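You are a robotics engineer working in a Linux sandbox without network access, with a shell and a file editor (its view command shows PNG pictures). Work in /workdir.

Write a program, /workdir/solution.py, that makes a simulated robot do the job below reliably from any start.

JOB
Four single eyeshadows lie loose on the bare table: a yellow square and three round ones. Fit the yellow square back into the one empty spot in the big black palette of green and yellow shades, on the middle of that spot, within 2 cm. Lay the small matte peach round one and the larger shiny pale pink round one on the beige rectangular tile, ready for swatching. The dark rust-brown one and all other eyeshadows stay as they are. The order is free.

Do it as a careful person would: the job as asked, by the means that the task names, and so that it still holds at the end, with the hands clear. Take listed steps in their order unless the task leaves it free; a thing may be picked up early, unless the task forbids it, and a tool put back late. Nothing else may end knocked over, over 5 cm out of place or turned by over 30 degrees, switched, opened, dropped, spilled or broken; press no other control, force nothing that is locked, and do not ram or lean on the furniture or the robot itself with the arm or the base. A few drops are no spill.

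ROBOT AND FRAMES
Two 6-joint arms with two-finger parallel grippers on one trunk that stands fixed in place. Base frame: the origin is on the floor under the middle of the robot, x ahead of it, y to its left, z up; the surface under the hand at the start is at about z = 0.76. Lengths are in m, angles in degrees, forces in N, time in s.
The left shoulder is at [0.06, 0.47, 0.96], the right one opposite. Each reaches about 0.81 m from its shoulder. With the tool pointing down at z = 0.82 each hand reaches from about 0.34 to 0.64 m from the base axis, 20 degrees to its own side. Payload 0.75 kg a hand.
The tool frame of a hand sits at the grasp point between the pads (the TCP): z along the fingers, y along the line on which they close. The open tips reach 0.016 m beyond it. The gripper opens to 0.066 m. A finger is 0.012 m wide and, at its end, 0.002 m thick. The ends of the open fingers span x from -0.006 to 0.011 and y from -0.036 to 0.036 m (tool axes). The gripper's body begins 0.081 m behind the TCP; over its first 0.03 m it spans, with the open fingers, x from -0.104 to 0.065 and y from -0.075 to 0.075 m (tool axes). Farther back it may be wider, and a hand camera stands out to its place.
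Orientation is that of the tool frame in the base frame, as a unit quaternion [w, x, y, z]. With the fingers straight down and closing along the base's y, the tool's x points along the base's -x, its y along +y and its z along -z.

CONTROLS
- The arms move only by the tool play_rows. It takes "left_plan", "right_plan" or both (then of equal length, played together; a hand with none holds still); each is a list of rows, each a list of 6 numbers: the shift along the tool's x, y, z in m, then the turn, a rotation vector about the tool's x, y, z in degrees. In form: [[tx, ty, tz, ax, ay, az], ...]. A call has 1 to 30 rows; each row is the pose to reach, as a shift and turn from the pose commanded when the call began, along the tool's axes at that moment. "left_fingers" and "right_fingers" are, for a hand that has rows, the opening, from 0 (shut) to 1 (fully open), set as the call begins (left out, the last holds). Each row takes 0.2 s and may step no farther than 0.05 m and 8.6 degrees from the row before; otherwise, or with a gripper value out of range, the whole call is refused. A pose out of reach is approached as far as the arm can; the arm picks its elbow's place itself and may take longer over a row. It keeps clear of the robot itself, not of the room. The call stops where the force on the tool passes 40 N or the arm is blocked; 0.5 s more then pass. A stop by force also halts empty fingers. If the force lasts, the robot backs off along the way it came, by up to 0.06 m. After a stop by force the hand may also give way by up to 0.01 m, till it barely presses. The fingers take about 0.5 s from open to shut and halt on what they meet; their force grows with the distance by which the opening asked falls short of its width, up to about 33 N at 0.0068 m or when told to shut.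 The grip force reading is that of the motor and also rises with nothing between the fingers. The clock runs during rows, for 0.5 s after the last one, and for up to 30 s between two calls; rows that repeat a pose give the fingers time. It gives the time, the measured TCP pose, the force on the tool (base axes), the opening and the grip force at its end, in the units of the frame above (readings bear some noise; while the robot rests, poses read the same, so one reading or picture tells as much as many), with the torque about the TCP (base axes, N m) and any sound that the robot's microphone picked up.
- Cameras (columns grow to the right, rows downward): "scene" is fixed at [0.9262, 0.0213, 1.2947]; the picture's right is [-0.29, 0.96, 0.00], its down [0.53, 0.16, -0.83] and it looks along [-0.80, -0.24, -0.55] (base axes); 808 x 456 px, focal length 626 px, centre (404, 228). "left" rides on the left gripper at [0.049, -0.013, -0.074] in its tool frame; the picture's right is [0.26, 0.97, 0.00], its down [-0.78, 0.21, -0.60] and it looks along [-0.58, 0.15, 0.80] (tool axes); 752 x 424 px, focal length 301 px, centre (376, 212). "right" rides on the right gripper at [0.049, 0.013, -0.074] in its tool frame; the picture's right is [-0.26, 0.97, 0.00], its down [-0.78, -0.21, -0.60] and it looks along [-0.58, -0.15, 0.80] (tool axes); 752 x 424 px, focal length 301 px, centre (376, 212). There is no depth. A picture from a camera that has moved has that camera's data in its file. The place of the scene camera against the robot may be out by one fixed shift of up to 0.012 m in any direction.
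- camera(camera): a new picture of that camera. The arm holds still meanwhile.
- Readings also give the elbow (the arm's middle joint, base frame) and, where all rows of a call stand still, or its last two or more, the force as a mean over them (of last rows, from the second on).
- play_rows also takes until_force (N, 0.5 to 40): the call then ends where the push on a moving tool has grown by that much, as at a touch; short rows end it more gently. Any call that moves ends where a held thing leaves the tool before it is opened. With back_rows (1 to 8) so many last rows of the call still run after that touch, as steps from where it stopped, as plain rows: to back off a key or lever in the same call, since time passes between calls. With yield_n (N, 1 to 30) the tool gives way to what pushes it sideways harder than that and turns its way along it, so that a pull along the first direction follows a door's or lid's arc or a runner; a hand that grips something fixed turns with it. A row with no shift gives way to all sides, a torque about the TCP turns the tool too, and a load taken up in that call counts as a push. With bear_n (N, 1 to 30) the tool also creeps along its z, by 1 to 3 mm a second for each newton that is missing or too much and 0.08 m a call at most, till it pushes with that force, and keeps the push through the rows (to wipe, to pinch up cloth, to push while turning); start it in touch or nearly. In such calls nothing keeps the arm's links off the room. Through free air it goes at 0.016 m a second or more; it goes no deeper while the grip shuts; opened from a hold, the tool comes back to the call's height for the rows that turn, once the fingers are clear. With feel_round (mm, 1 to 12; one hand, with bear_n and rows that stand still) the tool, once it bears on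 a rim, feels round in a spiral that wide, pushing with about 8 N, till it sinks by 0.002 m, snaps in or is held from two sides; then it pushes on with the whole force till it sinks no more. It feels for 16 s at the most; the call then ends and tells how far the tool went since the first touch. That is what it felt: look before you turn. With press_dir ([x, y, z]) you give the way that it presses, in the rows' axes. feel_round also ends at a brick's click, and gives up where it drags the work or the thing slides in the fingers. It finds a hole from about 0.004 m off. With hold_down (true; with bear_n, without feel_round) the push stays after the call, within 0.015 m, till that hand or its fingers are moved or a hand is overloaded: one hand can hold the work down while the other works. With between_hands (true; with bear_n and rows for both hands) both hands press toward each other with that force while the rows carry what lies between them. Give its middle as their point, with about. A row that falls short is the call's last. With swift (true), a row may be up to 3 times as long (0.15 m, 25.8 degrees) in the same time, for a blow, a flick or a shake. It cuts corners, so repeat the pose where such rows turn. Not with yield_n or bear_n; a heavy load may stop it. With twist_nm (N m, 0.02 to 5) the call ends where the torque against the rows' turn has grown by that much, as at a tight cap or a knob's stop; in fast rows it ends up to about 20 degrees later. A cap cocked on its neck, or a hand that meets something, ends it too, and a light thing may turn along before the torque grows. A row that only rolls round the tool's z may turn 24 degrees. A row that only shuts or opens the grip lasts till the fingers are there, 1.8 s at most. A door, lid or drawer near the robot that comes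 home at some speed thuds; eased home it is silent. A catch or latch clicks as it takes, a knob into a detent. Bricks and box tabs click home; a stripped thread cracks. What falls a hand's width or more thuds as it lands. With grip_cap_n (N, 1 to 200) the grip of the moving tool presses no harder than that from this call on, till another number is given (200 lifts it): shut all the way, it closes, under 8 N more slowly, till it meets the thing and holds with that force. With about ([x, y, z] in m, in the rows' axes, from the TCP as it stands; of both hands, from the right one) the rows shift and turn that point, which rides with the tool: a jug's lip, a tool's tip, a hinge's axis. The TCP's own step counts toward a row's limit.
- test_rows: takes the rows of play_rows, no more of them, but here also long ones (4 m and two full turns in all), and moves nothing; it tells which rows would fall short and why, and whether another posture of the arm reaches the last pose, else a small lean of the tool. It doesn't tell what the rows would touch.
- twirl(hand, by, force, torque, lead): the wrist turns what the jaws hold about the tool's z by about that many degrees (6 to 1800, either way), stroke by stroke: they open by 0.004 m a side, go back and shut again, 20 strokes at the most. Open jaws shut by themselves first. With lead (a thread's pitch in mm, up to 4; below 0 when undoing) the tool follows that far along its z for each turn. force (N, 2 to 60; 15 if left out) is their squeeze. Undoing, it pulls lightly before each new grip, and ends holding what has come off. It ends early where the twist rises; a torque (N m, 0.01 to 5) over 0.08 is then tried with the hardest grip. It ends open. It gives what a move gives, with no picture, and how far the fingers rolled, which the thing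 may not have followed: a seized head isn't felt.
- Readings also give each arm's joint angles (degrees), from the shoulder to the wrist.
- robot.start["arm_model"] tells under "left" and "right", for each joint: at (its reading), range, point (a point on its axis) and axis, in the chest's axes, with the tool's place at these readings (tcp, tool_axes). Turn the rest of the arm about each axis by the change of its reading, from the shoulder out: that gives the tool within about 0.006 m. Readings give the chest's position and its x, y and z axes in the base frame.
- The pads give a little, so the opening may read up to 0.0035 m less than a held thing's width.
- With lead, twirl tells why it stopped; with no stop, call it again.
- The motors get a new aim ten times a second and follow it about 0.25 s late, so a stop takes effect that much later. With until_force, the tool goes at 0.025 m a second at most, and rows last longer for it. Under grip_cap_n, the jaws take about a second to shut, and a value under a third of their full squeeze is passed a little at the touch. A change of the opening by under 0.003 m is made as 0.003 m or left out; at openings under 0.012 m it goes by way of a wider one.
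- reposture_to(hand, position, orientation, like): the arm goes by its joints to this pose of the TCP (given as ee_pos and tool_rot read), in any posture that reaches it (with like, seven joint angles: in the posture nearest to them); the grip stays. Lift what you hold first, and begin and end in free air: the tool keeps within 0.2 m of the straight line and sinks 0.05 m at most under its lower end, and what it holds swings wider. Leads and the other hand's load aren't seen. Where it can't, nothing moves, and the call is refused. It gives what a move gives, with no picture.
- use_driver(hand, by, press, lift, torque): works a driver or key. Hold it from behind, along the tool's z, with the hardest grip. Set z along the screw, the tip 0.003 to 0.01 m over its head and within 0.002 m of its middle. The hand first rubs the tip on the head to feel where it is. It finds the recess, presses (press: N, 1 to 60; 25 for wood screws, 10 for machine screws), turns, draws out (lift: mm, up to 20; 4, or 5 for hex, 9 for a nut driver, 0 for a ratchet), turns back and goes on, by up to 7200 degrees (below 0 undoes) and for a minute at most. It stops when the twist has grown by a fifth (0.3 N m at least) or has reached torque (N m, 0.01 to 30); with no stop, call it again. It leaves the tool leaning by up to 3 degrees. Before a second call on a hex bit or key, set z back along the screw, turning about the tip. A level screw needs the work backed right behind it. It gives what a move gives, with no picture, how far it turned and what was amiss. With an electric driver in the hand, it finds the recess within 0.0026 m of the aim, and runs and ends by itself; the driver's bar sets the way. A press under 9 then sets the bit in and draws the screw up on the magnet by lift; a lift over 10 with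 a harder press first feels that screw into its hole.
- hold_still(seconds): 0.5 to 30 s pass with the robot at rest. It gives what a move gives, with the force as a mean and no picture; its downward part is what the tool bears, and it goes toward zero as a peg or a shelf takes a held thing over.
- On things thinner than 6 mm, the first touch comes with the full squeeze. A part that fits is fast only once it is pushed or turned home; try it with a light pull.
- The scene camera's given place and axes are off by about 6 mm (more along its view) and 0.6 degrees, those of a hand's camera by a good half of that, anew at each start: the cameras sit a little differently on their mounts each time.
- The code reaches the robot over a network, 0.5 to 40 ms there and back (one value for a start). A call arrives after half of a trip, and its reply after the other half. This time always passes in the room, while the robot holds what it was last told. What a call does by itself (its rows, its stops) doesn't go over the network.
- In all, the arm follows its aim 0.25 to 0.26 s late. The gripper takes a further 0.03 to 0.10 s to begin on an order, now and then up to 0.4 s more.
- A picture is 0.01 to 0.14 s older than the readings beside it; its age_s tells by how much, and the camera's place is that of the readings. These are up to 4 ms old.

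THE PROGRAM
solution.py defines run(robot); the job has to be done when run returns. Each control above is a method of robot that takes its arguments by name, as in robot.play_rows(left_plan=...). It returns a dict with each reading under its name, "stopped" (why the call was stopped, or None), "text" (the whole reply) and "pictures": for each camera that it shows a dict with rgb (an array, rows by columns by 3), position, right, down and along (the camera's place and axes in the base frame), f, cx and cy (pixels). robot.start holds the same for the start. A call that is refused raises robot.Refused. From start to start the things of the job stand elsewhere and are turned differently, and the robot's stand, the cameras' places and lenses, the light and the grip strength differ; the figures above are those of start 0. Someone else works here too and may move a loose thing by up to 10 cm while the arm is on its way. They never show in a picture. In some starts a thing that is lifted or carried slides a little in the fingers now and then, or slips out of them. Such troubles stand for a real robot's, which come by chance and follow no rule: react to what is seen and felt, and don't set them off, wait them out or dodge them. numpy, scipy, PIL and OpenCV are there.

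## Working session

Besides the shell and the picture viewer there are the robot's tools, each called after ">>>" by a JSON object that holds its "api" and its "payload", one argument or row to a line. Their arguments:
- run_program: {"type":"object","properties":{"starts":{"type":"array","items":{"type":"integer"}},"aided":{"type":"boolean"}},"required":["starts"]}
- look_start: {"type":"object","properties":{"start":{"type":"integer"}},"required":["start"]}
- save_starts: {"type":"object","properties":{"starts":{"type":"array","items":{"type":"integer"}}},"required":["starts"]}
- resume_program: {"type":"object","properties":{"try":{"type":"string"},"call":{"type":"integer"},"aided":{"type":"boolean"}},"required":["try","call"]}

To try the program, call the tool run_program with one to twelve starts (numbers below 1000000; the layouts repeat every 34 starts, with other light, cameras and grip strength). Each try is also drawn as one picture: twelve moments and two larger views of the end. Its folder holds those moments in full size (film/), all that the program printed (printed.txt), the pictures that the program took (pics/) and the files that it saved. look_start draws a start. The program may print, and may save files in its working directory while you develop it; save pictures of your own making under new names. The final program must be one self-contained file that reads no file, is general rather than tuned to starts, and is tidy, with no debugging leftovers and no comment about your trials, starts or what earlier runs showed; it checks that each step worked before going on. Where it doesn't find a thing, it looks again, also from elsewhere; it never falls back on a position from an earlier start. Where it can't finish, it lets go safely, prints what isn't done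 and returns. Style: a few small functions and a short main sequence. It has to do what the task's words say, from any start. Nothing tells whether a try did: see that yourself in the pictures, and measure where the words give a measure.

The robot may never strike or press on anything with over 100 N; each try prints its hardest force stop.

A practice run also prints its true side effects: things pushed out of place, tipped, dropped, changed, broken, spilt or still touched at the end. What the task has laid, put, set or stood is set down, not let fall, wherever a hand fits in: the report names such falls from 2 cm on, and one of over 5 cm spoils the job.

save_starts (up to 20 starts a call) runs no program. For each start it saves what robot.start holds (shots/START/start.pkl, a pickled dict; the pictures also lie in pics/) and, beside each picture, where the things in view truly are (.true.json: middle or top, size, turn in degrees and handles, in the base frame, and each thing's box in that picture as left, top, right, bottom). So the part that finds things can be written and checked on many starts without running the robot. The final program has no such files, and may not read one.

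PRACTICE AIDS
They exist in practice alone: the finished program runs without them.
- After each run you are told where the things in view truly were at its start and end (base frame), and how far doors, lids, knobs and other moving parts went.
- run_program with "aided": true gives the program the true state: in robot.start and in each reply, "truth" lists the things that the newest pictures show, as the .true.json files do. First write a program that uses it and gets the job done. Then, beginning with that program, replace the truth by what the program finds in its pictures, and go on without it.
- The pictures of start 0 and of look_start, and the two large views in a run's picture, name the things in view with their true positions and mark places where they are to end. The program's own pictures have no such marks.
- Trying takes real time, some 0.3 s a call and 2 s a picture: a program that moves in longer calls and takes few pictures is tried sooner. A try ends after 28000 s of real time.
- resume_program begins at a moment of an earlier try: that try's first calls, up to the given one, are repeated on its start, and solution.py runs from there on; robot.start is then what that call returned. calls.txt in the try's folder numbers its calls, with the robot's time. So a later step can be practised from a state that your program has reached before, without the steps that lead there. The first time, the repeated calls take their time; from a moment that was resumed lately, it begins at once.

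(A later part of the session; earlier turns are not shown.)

```bash
cd /workdir && sed -n 420,760p solution.py
```

```text
        model, chest = robot.start["arm_model"][side], np.array(robot.start["chest position"])
        self.rest = np.radians(model["at"])[JOINTS]
        self.points = np.array(model["point"])[JOINTS] + chest
        self.spindles = np.array(model["axis"])[JOINTS]
        self.rest_pose = model["tcp"] + chest, Rotation.from_matrix(np.transpose(model["tool_axes"])).as_matrix()
        self.shoulder = self.points[1]
        self.tilt = np.eye(3)               # true against read orientation, turning with the shoulder
        self.offset = np.zeros(3)           # true against read position
        self.mount_votes = -0.5 * (length(self.MOUNTS) / 0.01) ** 2
        self.sag = SAG.copy()
        self.heading, self.lean, self.gripping = 0.0, 0.0, False
        self.read(robot.start)
        self.command = self.joints.copy()
        self.study_fingers(View(robot.start["pictures"][side]))

    def forward(self, joints):
        """The TCP's position and axes at these joint angles, and their Jacobian."""
        axes, shift, spindles, points = np.eye(3), np.zeros(3), [], []
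        for point, spindle, angle in zip(self.points, self.spindles, joints - self.rest):
            spindles.append(axes @ spindle)
            points.append(axes @ point + shift)
            axes = axes @ turn(spindle * angle)
            shift = points[-1] - axes @ point
        position = axes @ self.rest_pose[0] + shift
        return position, axes @ self.rest_pose[1], np.c_[np.cross(spindles, position - points), spindles].T

    def inverse(self, position, axes, joints):
        for _ in range(20):
            reached, turned, jacobian = self.forward(joints)
            error = np.r_[position - reached, turn_between(turned, axes)]
            if length(error) < 1e-5:
                break
            joints = joints + np.linalg.solve(jacobian.T @ jacobian + 1e-5 * np.eye(6), jacobian.T @ error)
        return joints

    def read(self, reply):
        self.tcp = np.array(reply[self.side + "_ee_pos"])
        self.tool = Rotation.from_quat(np.roll(reply[self.side + "_tool_rot"], -1)).as_matrix()
        self.opening = reply[self.side + "_width"]
        self.joints = self.inverse(self.tcp, self.tool, np.radians(reply[self.side + "_joint angles"])[JOINTS])

    def facing(self, place):
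        return bearing(place[:2] - self.shoulder[:2])

    def distance(self, place):
        return length(place[..., :2] - self.shoulder[:2])

    def tilt_at(self, place):
        swing = turn([0, 0, self.facing(place)])
        return swing @ self.tilt @ swing.T

    @property
    def axes(self):
        return self.tilt_at(self.tcp) @ self.tool

    @property
    def tip(self):
        return self.tcp + self.offset + self.axes @ TIP

    def correct(self, correction):
        tip, swing = self.tip, turn([0, 0, self.facing(self.tcp)])
        self.tilt = swing.T @ turn([correction[0], correction[1], 0]) @ swing @ self.tilt
        self.offset += tip + [0, 0, correction[2]] - self.tip

    def lean_for(self, tip, heading):
        """The least lean along the heading with which the fingertips get there."""
        for lean in np.radians(np.arange(0, 40)):
            fingers = self.tilt_at(tip).T @ hand_axes(heading, lean)[:, 2]
            if length(tip - self.offset - HAND_LENGTH * fingers - self.shoulder) < ARM_SPAN:
                return lean
        return np.inf

    def play(self, commands, opening):
        """Plays these joint angles as rows, with rows between those that lie too far apart."""
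        if opening is not None:
            self.gripping = opening == 0
        fingers = {} if opening is None else {self.side + "_fingers": opening / FULL_OPENING}
        steps = [self.command]
        for command in commands:
            twist = self.forward(steps[-1])[2] @ (command - steps[-1])
            count = int(max(length(twist[:3]) / 0.045, length(twist[3:]) / 0.13)) + 1
            steps += list(np.linspace(steps[-1], command, count + 1)[1:])
        for first in range(1, len(steps), 30):
            position, axes, _ = self.forward(self.command)
            rows = [np.r_[(p - position) @ axes, np.degrees(turn_between(axes, a) @ axes)].tolist()
                    for p, a, _ in map(self.forward, steps[first:first + 30])]
            reply = self.robot.play_rows(**{self.side + "_plan": rows}, **fingers, grip_cap_n=GRIP_FORCE)
            self.read(reply)
            self.command = self.joints if reply["stopped"] else steps[first + len(rows) - 1]
            if reply["stopped"]:
                raise Setback(reply["stopped"])

    def move(self, tip, heading, lean=0.0, opening=None, step=0.025, touching=False):
        """Takes the fingertips along a straight line, leading each joint by its friction."""
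        lean = max(lean, self.lean_for(tip, heading))
        if np.isinf(lean):
            raise Setback("out of reach")
        self.heading, self.lean, axes = heading, lean, hand_axes(heading, lean)
        shift = tip - axes @ TIP - self.offset - self.tcp
        swing = turn_between(self.tool, self.tilt_at(tip).T @ axes)
        count = int(max(length(shift) / step, length(swing) / 0.08)) + 1
        path = [self.joints]
        for part in np.arange(1, count + 1) / count:
            path.append(self.inverse(self.tcp + part * shift, turn(part * swing) @ self.tool, path[-1]))
        lead = FRICTION * np.clip(np.diff(path, axis=0) * count / np.radians(0.1), -1, 1)
        commands = list(path[1:] + self.sag + lead)
        self.play(commands + commands[-1:], opening)
        if not touching:
            self.sag += 0.4 * (path[-1] - self.joints)

    def set_fingers(self, opening):
        self.play([self.command] * 5, opening)

    def study_fingers(self, view):
        """Each picture votes for the places of the camera from which the fingers' edges fit it."""
        shade = cv2.GaussianBlur(view.rgb.mean(2), (0, 0), 1.0)
        for start, end, outward in finger_edges(self.opening):
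            points = self.tcp + np.linspace(start, end, 10) @ self.tool.T
            ends = view.project(points[[0, -1]])
            across = direction(bearing(ends[1] - ends[0]) + np.pi / 2)
            across *= 1.5 * np.sign(across @ (view.project(points[0] + 0.001 * self.tool @ outward) - ends[0]))
            pixels = view.project(points - (self.MOUNTS @ self.tool.T)[:, None])
            rise = sample(shade, pixels + across) - sample(shade, pixels - across)
            self.mount_votes += np.tanh(rise / 60).clip(-0.2, 1).sum(1)

    def look(self, past_pan=False):
        view = View(self.robot.camera(camera=self.side)["pictures"][self.side])
        if self.opening > 2 * RADIUS + 0.006:
            self.study_fingers(view)
        weights = np.exp((self.mount_votes - self.mount_votes.max()) / 2)
        mount = self.tool @ (weights @ self.MOUNTS) / weights.sum()
        tilt = self.tilt_at(self.tcp)
        view.position = self.tcp + self.offset + tilt @ (view.position + mount - self.tcp)
        view.axes, view.pivot = tilt @ view.axes, self.tip
        for part in FINGER_PARTS:
            for side in (-1, 1):
                view.hide(self.tip + (part + [0, self.opening / 2, 0]) * [1, side, 1] @ self.axes.T, 2)
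        if past_pan:
            view.hide(self.tip + HELD_PAN @ self.axes.T, 2)
        return view

    def rise(self, z, opening=None):
        self.move(np.r_[self.tip[:2], z], self.heading, self.lean, opening)

    def travel(self, tip, heading, lean=0.0):
        """Takes the empty hand there, wide open, over whatever lies on the table."""
        if self.tip[2] < TABLE + 0.035:
            self.rise(TABLE + 0.04)
        self.move(tip, heading, lean, FULL_OPENING, step=0.035)

    def relax(self, part):
        """Takes back this part of the push with which the hand came here."""
        self.play([self.command + part * (self.joints + self.sag - self.command)], None)

    def touch_down(self, xy, z):
        """Lowers the hand in short steps to a surface at about height z, till it sinks no more."""
        for goal in z - np.arange(0.001, 0.014, 0.002):
            before = self.tip[2]
            self.move(np.r_[xy, goal], self.heading, self.lean, step=0.004, touching=True)
            if self.tip[2] > max(before - 0.0007, goal + 0.002):
                return self.relax(0.3)
        raise Setback("nothing under the hand")

    def hover(self, tip):
        """Creeps down to this place, which is just over things that must not be touched."""
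        self.move(tip + [0, 0, 0.002], self.heading, self.lean, step=0.004)
        for _ in range(5):
            if abs(self.tip[2] - tip[2]) > 0.0005:
                self.move(np.r_[self.tip[:2], tip[2]], self.heading, self.lean, touching=True)
        self.relax(1.0)

    @property
    def holding(self):
        return self.gripping and 0.0225 < self.opening < 0.027

    def park(self):
        place = np.array([0.32, 0.62 * np.sign(self.shoulder[1]), TABLE + 0.22])
        if length(self.tip - place) > 0.03:
            self.travel(place, 0.0)


# ---------------------------------------------------------------- the table

class Table:
    """The arms, and what lies loose in front of the palettes, as last seen."""

    PLACES = np.mgrid[0.24:0.47:0.01, -0.46:0.22:0.01].reshape(2, -1).T
    LOOKOUTS = np.array([[0.40, -0.36], [0.28, -0.36], [0.28, -0.12], [0.40, -0.12], [0.40, 0.12], [0.28, 0.12]])

    def __init__(self, robot):
        self.robot = robot
        self.arms = [Arm(robot, side) for side in ("right", "left")]
        self.things, self.front, self.hollow, self.gap, self.rust_limit = [], None, None, None, None
        self.scene_error = np.zeros(2)
        self.grips = []                     # the place and heading of each grip so far

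    def take(self, arm):
        """Gives this arm the table to itself."""
        for other in self.arms:
            if other is not arm:
                other.park()
        return arm

    def nearest(self, place):
        return self.take(min(self.arms, key=lambda arm: arm.distance(place)))

    def enter(self, view):
        """Adds what this picture shows, but for pans that lie on the tile."""
        if self.front is None:
            self.front, self.hollow = find_palette(view) or (None, None)
        self.things += [thing for thing in spot(view, WORK_AREA) if all(
            thing.kind != known.kind or length(thing.xy - known.xy) > 0.025 for known in self.things)]
        tiles, margin = self.of_kind("tile"), {"tile": -np.inf, "round": 0, "square": 1.3 * RADIUS}
        self.things = [thing for thing in self.things if thing.xy[0] < (self.front or np.inf)
                       and all(tile.distance(thing.xy) > margin[thing.kind] for tile in tiles)]
        shades = sorted(pan.paleness for pan in self.of_kind("round"))
        if self.rust_limit is None and len(shades) == 3:
            self.rust_limit = (shades[0] + shades[1]) / 2

    def survey(self):
        self.take(None)
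        view = View(self.robot.camera(camera="scene")["pictures"]["scene"])
        view.position[:2] -= self.scene_error
        self.things = []
        self.enter(view)

    def align(self, gap):
        """Takes the scene camera's error from where a hand has found the gap."""
        self.gap, change = gap, self.hollow - gap.pose[:2]
        if length(change) < 0.035:
            self.scene_error, self.front, self.hollow = self.scene_error + change, self.front - change[0], gap.pose[:2]
            for thing in self.things:
                thing.xy = thing.xy - change

    def search(self, finder, name):
        """What the finder makes of the things seen, with looks by the hands' cameras till that is something."""
        for place in self.LOOKOUTS:
            if self.front and finder():
                break
            arm = self.nearest(place)
            arm.travel(np.r_[place, TABLE + 0.16], 0.0)
            self.enter(arm.look())
        if not (self.front and finder()):
            raise Setback(name + " was not found")
        return finder()[0]

    def of_kind(self, kind):
        return [thing for thing in self.things if thing.kind == kind]

    def pale_rounds(self):
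        pale = [pan for pan in self.of_kind("round") if pan.paleness > (self.rust_limit or np.inf)]
        return sorted(pale, key=lambda pan: pan.paleness)

    def clearances(self, places, pan=None):
        """How far these places are from the palettes and from each loose thing but this pan."""
        return np.array([thing.distance(places) for thing in self.things if thing is not pan]
                        + [self.front - 0.012 - places[..., 0]])


# ---------------------------------------------------------------- handling a pan

def recognise(view, table, pan):
    """This pan in a hand's picture, told by its shape, its colour and how its neighbours lie."""
    seen = spot(view, around(pan.xy, 0.15))
    others = [thing for thing in table.things if thing is not pan]

    def support(candidate):
        shift = candidate.xy - pan.xy
        matches = sum(a.kind == b.kind and length(a.xy - b.xy - shift) < 0.012 for a in seen for b in others)
        return matches - length(shift)

    found = max((thing for thing in seen if thing.kind == pan.kind and length(thing.xy - pan.xy) < 0.05),
                key=support, default=None)
    if found is None:
        raise Setback("the pan is not where it was")
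    rust_near = any(thing.kind == "round" and length(thing.xy - pan.xy) < 0.08 for thing in others)
    if pan.kind == "round" and found.paleness < (0.5 if rust_near and support(found) < 0 else 0.38):
        raise Setback("that may be the rust pan")
    return found


def view_tile(arm, tile):
    """A hand's picture that holds the whole tile, whose pose is brought up to date by it."""
    for back in (0.025, 0.04, 0.055):
        heading = arm.facing(tile.xy)
        arm.travel(np.r_[tile.xy - back * direction(heading), TABLE + 0.085], heading)
        view = arm.look()
        match_tile(view, tile)
        _, seen, xy = view.plan(around(tile.xy, 0.07), TILE_TOP, 0.002)
        if seen[tile.distance(xy) < 0].mean() > 0.94:
            return view
    raise Setback("the tile can't be seen whole")


def choose_heading(arm, table, pan):
    """A heading with room for the fingers, little lean of the hand, and no failed grip behind it."""
    facing = arm.facing(pan.xy)
    turns = np.arange(-6, 7) * np.pi / 12
    if pan.kind == "square":
        turns = wrap(pan.yaw - facing + np.array([0, np.pi / 2]), np.pi)

    def cost(heading):
        corners = np.array([[x, y * (GRIP_OPENING / 2 + 0.003)] for x in (-0.006, 0.006) for y in (-1, 1)])
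        free = table.clearances(pan.xy + corners @ turn([0, 0, -heading])[:2, :2], pan).min()
        lean = arm.lean_for(np.r_[pan.xy, TABLE - 0.01], heading)
        tried = sum(length(xy - pan.xy) < 0.012 and abs(wrap(old - heading, np.pi)) < 0.4 for xy, old in table.grips)
        return abs(heading - facing) + 6 * lean - 300 * min(free, 0.006) + 0.45 * tried

    table.grips.append((pan.xy, min(facing + turns, key=cost)))
    return table.grips[-1][1]


def sight(arm, pan, level):
    """Brings the pan's pose up to date; one that is known to lie level corrects the arm as well."""
    top, square = np.r_[pan.xy, pan.z], pan.kind == "square"
    if level:
        pose, correction = fit_near(arm.look(), top, square, 0.6, ARM_DOUBT)
        arm.correct(correction)
        pan.xy, pan.yaw = pose[:2], pose[2]
    else:
        top, pan.yaw, _ = locate(arm.look(), top, square)
        pan.xy, pan.z = top[:2], top[2]


def grip(arm, pan, heading, lean=0.0, level=False):
    """Closes in on the pan picture by picture, grips it by its sides and lifts it.

    Beside a level pan the fingertips go down to the table; beside any other they touch nothing.
    """
    lead = np.zeros(2)
    for height, tolerance in ((0.027, None), (0.009, 0.0025), (0.009, 0.003), (0.009, 0.004)):
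        heading += wrap(pan.yaw - heading, np.pi / 2) * (pan.kind == "square")
        arm.move(np.r_[pan.xy + lead, pan.z + height], heading, lean, GRIP_OPENING)
        sight(arm, pan, level)
        if tolerance is None:
            continue
        ahead, floor = 0.008 * np.sin(arm.lean) * direction(heading), pan.z - PAN_HEIGHT + 0.005 * np.sin(arm.lean)
        if level:
            arm.touch_down(pan.xy + ahead + lead, floor)
        else:
            arm.hover(np.r_[pan.xy + ahead + lead, floor + 0.002])
```

```bash
cd /workdir && sed -n 760,1060p solution.py
```

```text
            arm.hover(np.r_[pan.xy + ahead + lead, floor + 0.002])
        sight(arm, pan, level)
        miss = pan.xy + ahead - arm.tip[:2]
        if abs(miss @ direction(heading)) < tolerance and length(miss) < 0.006:
            break
        lead += 0.5 * miss.clip(-0.004, 0.004)
    else:
        raise Setback("the fingers did not come down beside the pan")
    arm.set_fingers(0)
    arm.rise(CARRY)
    if not arm.holding:
        raise Setback("the pan was not gripped")


def pick_up(arm, table, pan, lean=0.0):
    """Takes a pan that lies flat on the bare table."""
    arm.travel(np.r_[pan.xy, TABLE + 0.07], choose_heading(arm, table, pan), lean)
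    view = arm.look()
    found = recognise(view, table, pan)
    fitted, correction = fit_pans(view, [*found.xy, found.yaw], pan.kind == "square", PAN_TOP)
    arm.correct(correction)
    if len(fitted):
        found.xy, found.yaw = fitted[0, :2], fitted[0, 2]
    table.things.remove(pan)
    grip(arm, found, arm.heading, lean, level=True)


def pick_up_stray(arm, table, pan):
    """Takes a pan that has come to lie on or against the edge of something."""
    table.things = [thing for thing in table.things if thing.kind == "tile" or length(thing.xy - pan.xy) > 0.015]
    arm.travel(np.r_[pan.xy, pan.z + 0.04], choose_heading(arm, table, pan))
    grip(arm, pan, arm.heading)


def carry(arm, table, goal, heading):
    """Carries the pan low, by the way that leads over the least of the other things."""
    start, parts = arm.tip[:2], np.linspace(0, 1, 25)[:, None, None]
    corners = np.r_[[(start + goal) / 2], table.PLACES[arm.distance(table.PLACES) < max(arm.distance(goal), 0.55)]]

    def leg_cost(end):
        nearness = np.clip(1.5 - table.clearances(end + parts * (corners - end)) / 0.025, 0, 1)
        return length(corners - end) * (1 + 8 * nearness.sum(0).mean(0))

    cost = leg_cost(start) + leg_cost(goal)
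    if cost.min() < cost[0] - 0.05:
        arm.move(np.r_[corners[cost.argmin()], CARRY], (arm.heading + heading) / 2, arm.lean)
    arm.move(np.r_[goal, CARRY], heading, arm.lean)
    if not arm.holding:
        raise Setback("the pan has slipped out")


def let_go(arm):
    arm.set_fingers(2 * RADIUS + 0.007)
    arm.rise(TABLE + 0.04)


def set_aside(arm, table, near):
    """Sets the held pan down on bare table, close to this place."""
    places = table.PLACES[(table.clearances(table.PLACES).min(0) > 0.04) & (arm.distance(table.PLACES) < 0.57)]
    arm.rise(CARRY)
    while len(places):
        place = places[length(places - near).argmin()]
        carry(arm, table, place, arm.facing(place))
        rgb, seen, _ = arm.look(past_pan=True).plan(around(place, 0.03), PAN_TOP, 0.002)
        if np.mean(warmth(rgb)[seen] > 70) < 0.02:
            arm.touch_down(place, TABLE)
            return let_go(arm)
        places = places[length(places - place) > 0.06]
    raise Setback("no room to set the pan down")


# ---------------------------------------------------------------- the square

@dataclass
class Gap:
    """The empty spot and the round pans about it, in the reckoning that the arm had there."""
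    pose: np.ndarray
    pans: np.ndarray
    tilt: np.ndarray
    offset: np.ndarray


def map_gap(arm, guess):
    """Looks over the palette with the empty hand till it has seen the whole rim of the gap."""
    for place in guess + np.array([[0, 0], [0, 0.04], [0, -0.04], [-0.03, 0], [0.04, 0], [0.08, 0]]):
        for height, ahead in ((0.06, -0.015), (0.035, -0.005), (0.045, 0.01)):
            arm.travel(np.r_[place + [ahead, 0], PALETTE_TOP + height], 0.0)
            view = arm.look()
            pans, correction = palette_pans(view, place)
            arm.correct(correction)
            pose = find_gap(view, pans)
            if pose is None:
                break
            if height < 0.05 and ringed(pose, pans):
                pose[2] = arm.facing(pose) + wrap(pose[2] - arm.facing(pose), np.pi / 2)
                return Gap(pose, pans, arm.tilt.copy(), arm.offset.copy())
            place = pose[:2]
    raise Setback("no empty spot was found in the palette")


def sight_gap(arm, gap):
    """Takes a picture and lines it and the arm's reckoning up with the pans about the gap."""
    view = arm.look()
    pans, correction = palette_pans(view, gap.pose[:2])
    shifts = np.array([min(gap.pans[:, :2] - pan[:2], key=length) for pan in pans]).reshape(-1, 2)
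    groups = [shifts[length(shifts - shift) < 0.001] for shift in shifts if length(shift) < 0.01]
    agreed = max(groups, key=len, default=[])
    arm.correct(correction)
    if len(agreed) > 1:
        arm.offset[:2] += np.median(agreed, 0)
        view.position[:2] += np.median(agreed, 0)
    elif arm.holding:
        raise Setback("the pans about the gap are not as they were")
    return view


def lower_into_gap(arm, table, gap):
    """Steers the held square till it is clear of all its neighbours and just over them, and lets go."""
    arm.tilt, arm.offset = gap.tilt.copy(), gap.offset.copy()
    carry(arm, table, gap.pose[:2], gap.pose[2])
    for step in range(10):
        top, yaw, tilt = locate(sight_gap(arm, gap), arm.tip + [0, 0, PAN_HEIGHT], True)
        if tilt > 0.2:
            raise Setback("the square hangs askew in the fingers")
        free, height = room(top[:2], yaw, gap.pans), top[2] - PAN_HEIGHT - PALETTE_TOP
        if 0.001 - 0.0001 * step < height < 0.004 + 0.0002 * step and free > 0.0012 - 0.0001 * step:
            break
        goal = np.r_[gap.pose[:2], PALETTE_TOP + PAN_HEIGHT + (0.0028 if step else 0.007)]
        heading = bearing(-arm.axes[:, 0]) + wrap(gap.pose[2] - yaw, np.pi / 2)
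        arm.move(arm.tip + goal - top, heading, arm.lean, step=0.005)
    let_go(arm)


def square_in_palette(arm, gap):
    """The square, if it lies in the palette or against it, and whether that is on the floor of the gap."""
    arm.tilt, arm.offset = gap.tilt.copy(), gap.offset.copy()
    for back in (0.01, 0.05):
        arm.travel(np.r_[gap.pose[:2] - [back, 0], PALETTE_TOP + 0.04], gap.pose[2])
        view = sight_gap(arm, gap)
        for pose in yellow_squares(view, gap.pose[:2] - [back, 0], PALETTE_TOP + 0.002):
            if pose[0] < gap.pose[0] + 0.03:
                top, yaw, tilt = locate(view, np.r_[pose[:2], PALETTE_TOP + 0.002], True)
                proud, clear = top[2] + RADIUS * tilt - PALETTE_TOP, room(top[:2], yaw, gap.pans) > -0.001
                seated = length(top[:2] - gap.pose[:2]) < 0.008 and proud < (0.0015 if clear else 0)
                return Thing("square", top[:2], yaw, z=top[2]), seated
    return None, False


def square_on_tile(arm, table):
    """The square, if it lies on the tile or against it."""
    with suppress(Setback):
        for tile in table.of_kind("tile"):
            for pose in yellow_squares(view_tile(arm, tile), tile.xy, TILE_TOP + 0.002):
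                if tile.distance(pose[:2]) < 0.025:
                    return Thing("square", pose[:2], pose[2], z=TILE_TOP + 0.002)
    return None


def take_square(arm, table, stray):
    """Takes the square from the palette (the stray), from the tile or from the bare table."""
    if stray is None and not table.of_kind("square"):
        stray = square_on_tile(arm, table)
    if stray:
        pick_up_stray(arm, table, stray)
    else:
        pan, goal = table.search(lambda: table.of_kind("square"), "the yellow square"), table.gap.pose
        pick_up(table.take(arm), table, pan, arm.lean_for(np.r_[goal[:2], TABLE], goal[2]))


def nudge(arm, gap, square):
    """Pushes in a square that rests on a neighbour, by closing the fingers about the gap to its width."""
    headings = gap.pose[2] + np.array([0, np.pi / 2 * np.sign(arm.facing(gap.pose) - gap.pose[2])])
    heading = min(headings, key=lambda angle: abs((square.xy - gap.pose[:2]) @ direction(angle)))
    arm.travel(np.r_[gap.pose[:2], PALETTE_TOP + 0.04], heading)
    for height in (0.02, 0.008):
        arm.move(np.r_[gap.pose[:2], PALETTE_TOP + height], heading, opening=0.056)
        sight_gap(arm, gap)
    arm.hover(np.r_[gap.pose[:2], PALETTE_TOP + 0.001])
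    arm.set_fingers(2 * RADIUS + 0.001)
    let_go(arm)


def fit_square(table):
    """One attempt at the square; tells whether it lies in the gap."""
    arm = table.nearest(table.search(lambda: [table.hollow], "the palette"))
    loose = any(pan.xy[0] < table.front - 0.025 for pan in table.of_kind("square"))
    if loose or table.gap is None:
        table.align(map_gap(arm, table.hollow))
    gap = table.gap
    stray, seated = (None, False) if loose else square_in_palette(arm, gap)
    if seated:
        return True
    if stray and length(stray.xy - gap.pose[:2]) < 0.011 and stray.z < PALETTE_TOP + 0.001:
        nudge(arm, gap, stray)
    else:
        take_square(arm, table, stray)
        lower_into_gap(arm, table, gap)
    return square_in_palette(arm, gap)[1]


# ---------------------------------------------------------------- the round ones

def inspect_tile(arm, table, tile):
    """The pale pans that lie well on the tile, and those that lie across its edge or on each other."""
    view, laid, strays = view_tile(arm, tile), [], []
    rust = [pan for pan in table.of_kind("round") if pan not in table.pale_rounds()]
    places = trace(view, around(tile.xy, 0.10), TILE_TOP + PAN_HEIGHT, False, 0.44, arcs=8)[:, :2]
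    for index, xy in enumerate(places):
        red, _, blue = colour_at(view, xy, TILE_TOP)
        pale = red > max(blue, 90) and blue > 0.42 * red and all(length(pan.xy - xy) > 0.015 for pan in rust)
        if pale and tile.distance(xy) < 0.019:
            well = tile.distance(xy) < -0.008 and np.all(length(places[index + 1:] - xy) > 0.023)
            (laid if well else strays).append(Thing("round", xy, z=TILE_TOP + 0.002))
    return laid, strays


def lay_on_tile(arm, table, tile, laid):
    """Sets the held pan down on the tile, away from the one that may lie there."""
    places = np.array([[x, y] for x in (0.02, -0.02, 0.028, -0.028) for y in (0, 0.013, -0.013)])

    def slot(place):
        return tile.xy + turn([0, 0, tile.yaw])[:2, :2] @ place

    place = max(places, key=lambda place: min([0.038] + [length(pan.xy - slot(place)) for pan in laid]))
    table.things += laid
    carry(arm, table, slot(place), arm.facing(slot(place)))
    match_tile(arm.look(past_pan=True), tile)
    arm.move(np.r_[slot(place), TILE_TOP + 0.009], arm.heading, arm.lean)
    match_tile(arm.look(past_pan=True), tile)
    arm.touch_down(slot(place), TILE_TOP)
    match_tile(arm.look(past_pan=True), tile)
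    if length(arm.tip[:2] - slot(place)) > 0.008:
        raise Setback("the pan is not over its place on the tile")
    let_go(arm)


def lay_round(table):
    """One attempt at a round pan; tells whether both lie on the tile already."""
    tile = table.search(lambda: table.of_kind("tile"), "the tile")

    def lean(arm, *things):
        return max(arm.lean_for(np.r_[thing.xy, TABLE - 0.015], arm.facing(thing.xy)) for thing in things)

    def best(*things):
        return min(table.arms, key=lambda arm: (lean(arm, *things), arm.distance(things[0].xy)))

    arm = table.take(best(*table.pale_rounds()[:1], tile))
    laid, strays = inspect_tile(arm, table, tile)
    if len(laid) >= 2:
        return True
    if strays:
        pick_up_stray(arm, table, strays[0])
    else:
        pan = table.search(table.pale_rounds, "a pale round pan")
        if lean(arm, pan, tile) > max(np.radians(14), lean(best(pan), pan) + 0.05, lean(best(tile), tile) + 0.05):
            pick_up(table.take(best(pan)), table, pan)
            set_aside(best(pan), table, np.array([0.28, 0.0]))
            return False
        pick_up(table.take(arm), table, pan, lean(arm, pan, tile))
    lay_on_tile(arm, table, tile, laid)
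    return False


# ---------------------------------------------------------------- the sequence

def recover(table):
    """After a setback: sets down what is held and gets the hands off the table."""
    for arm in table.arms:
        if arm.holding:
            with suppress(Setback):
                set_aside(arm, table, arm.tip[:2])
        if arm.tip[2] < TABLE + 0.06:
            with suppress(Setback):
                arm.rise(TABLE + 0.06, GRIP_OPENING if arm.gripping else None)


def persist(step, table, attempts=7):
    """Repeats a step, each time with a fresh look at the table, till it finds its work done."""
    for _ in range(attempts):
        try:
            table.survey()
            if step(table):
                return True
        except (Setback, table.robot.Refused) as setback:
            print("Setback:", setback)
            recover(table)
    return False


def run(robot):
    table = Table(robot)
    steps = {"fitting the square into the palette": fit_square, "laying the round ones on the tile": lay_round}
    for _ in range(2):                      # the second pass checks that the work still holds
        undone = [name for name, step in steps.items() if not persist(step, table)]
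    with suppress(Setback, robot.Refused):
        table.take(None)
    print("Not done: " + " and ".join(undone) if undone else "Done.")
```

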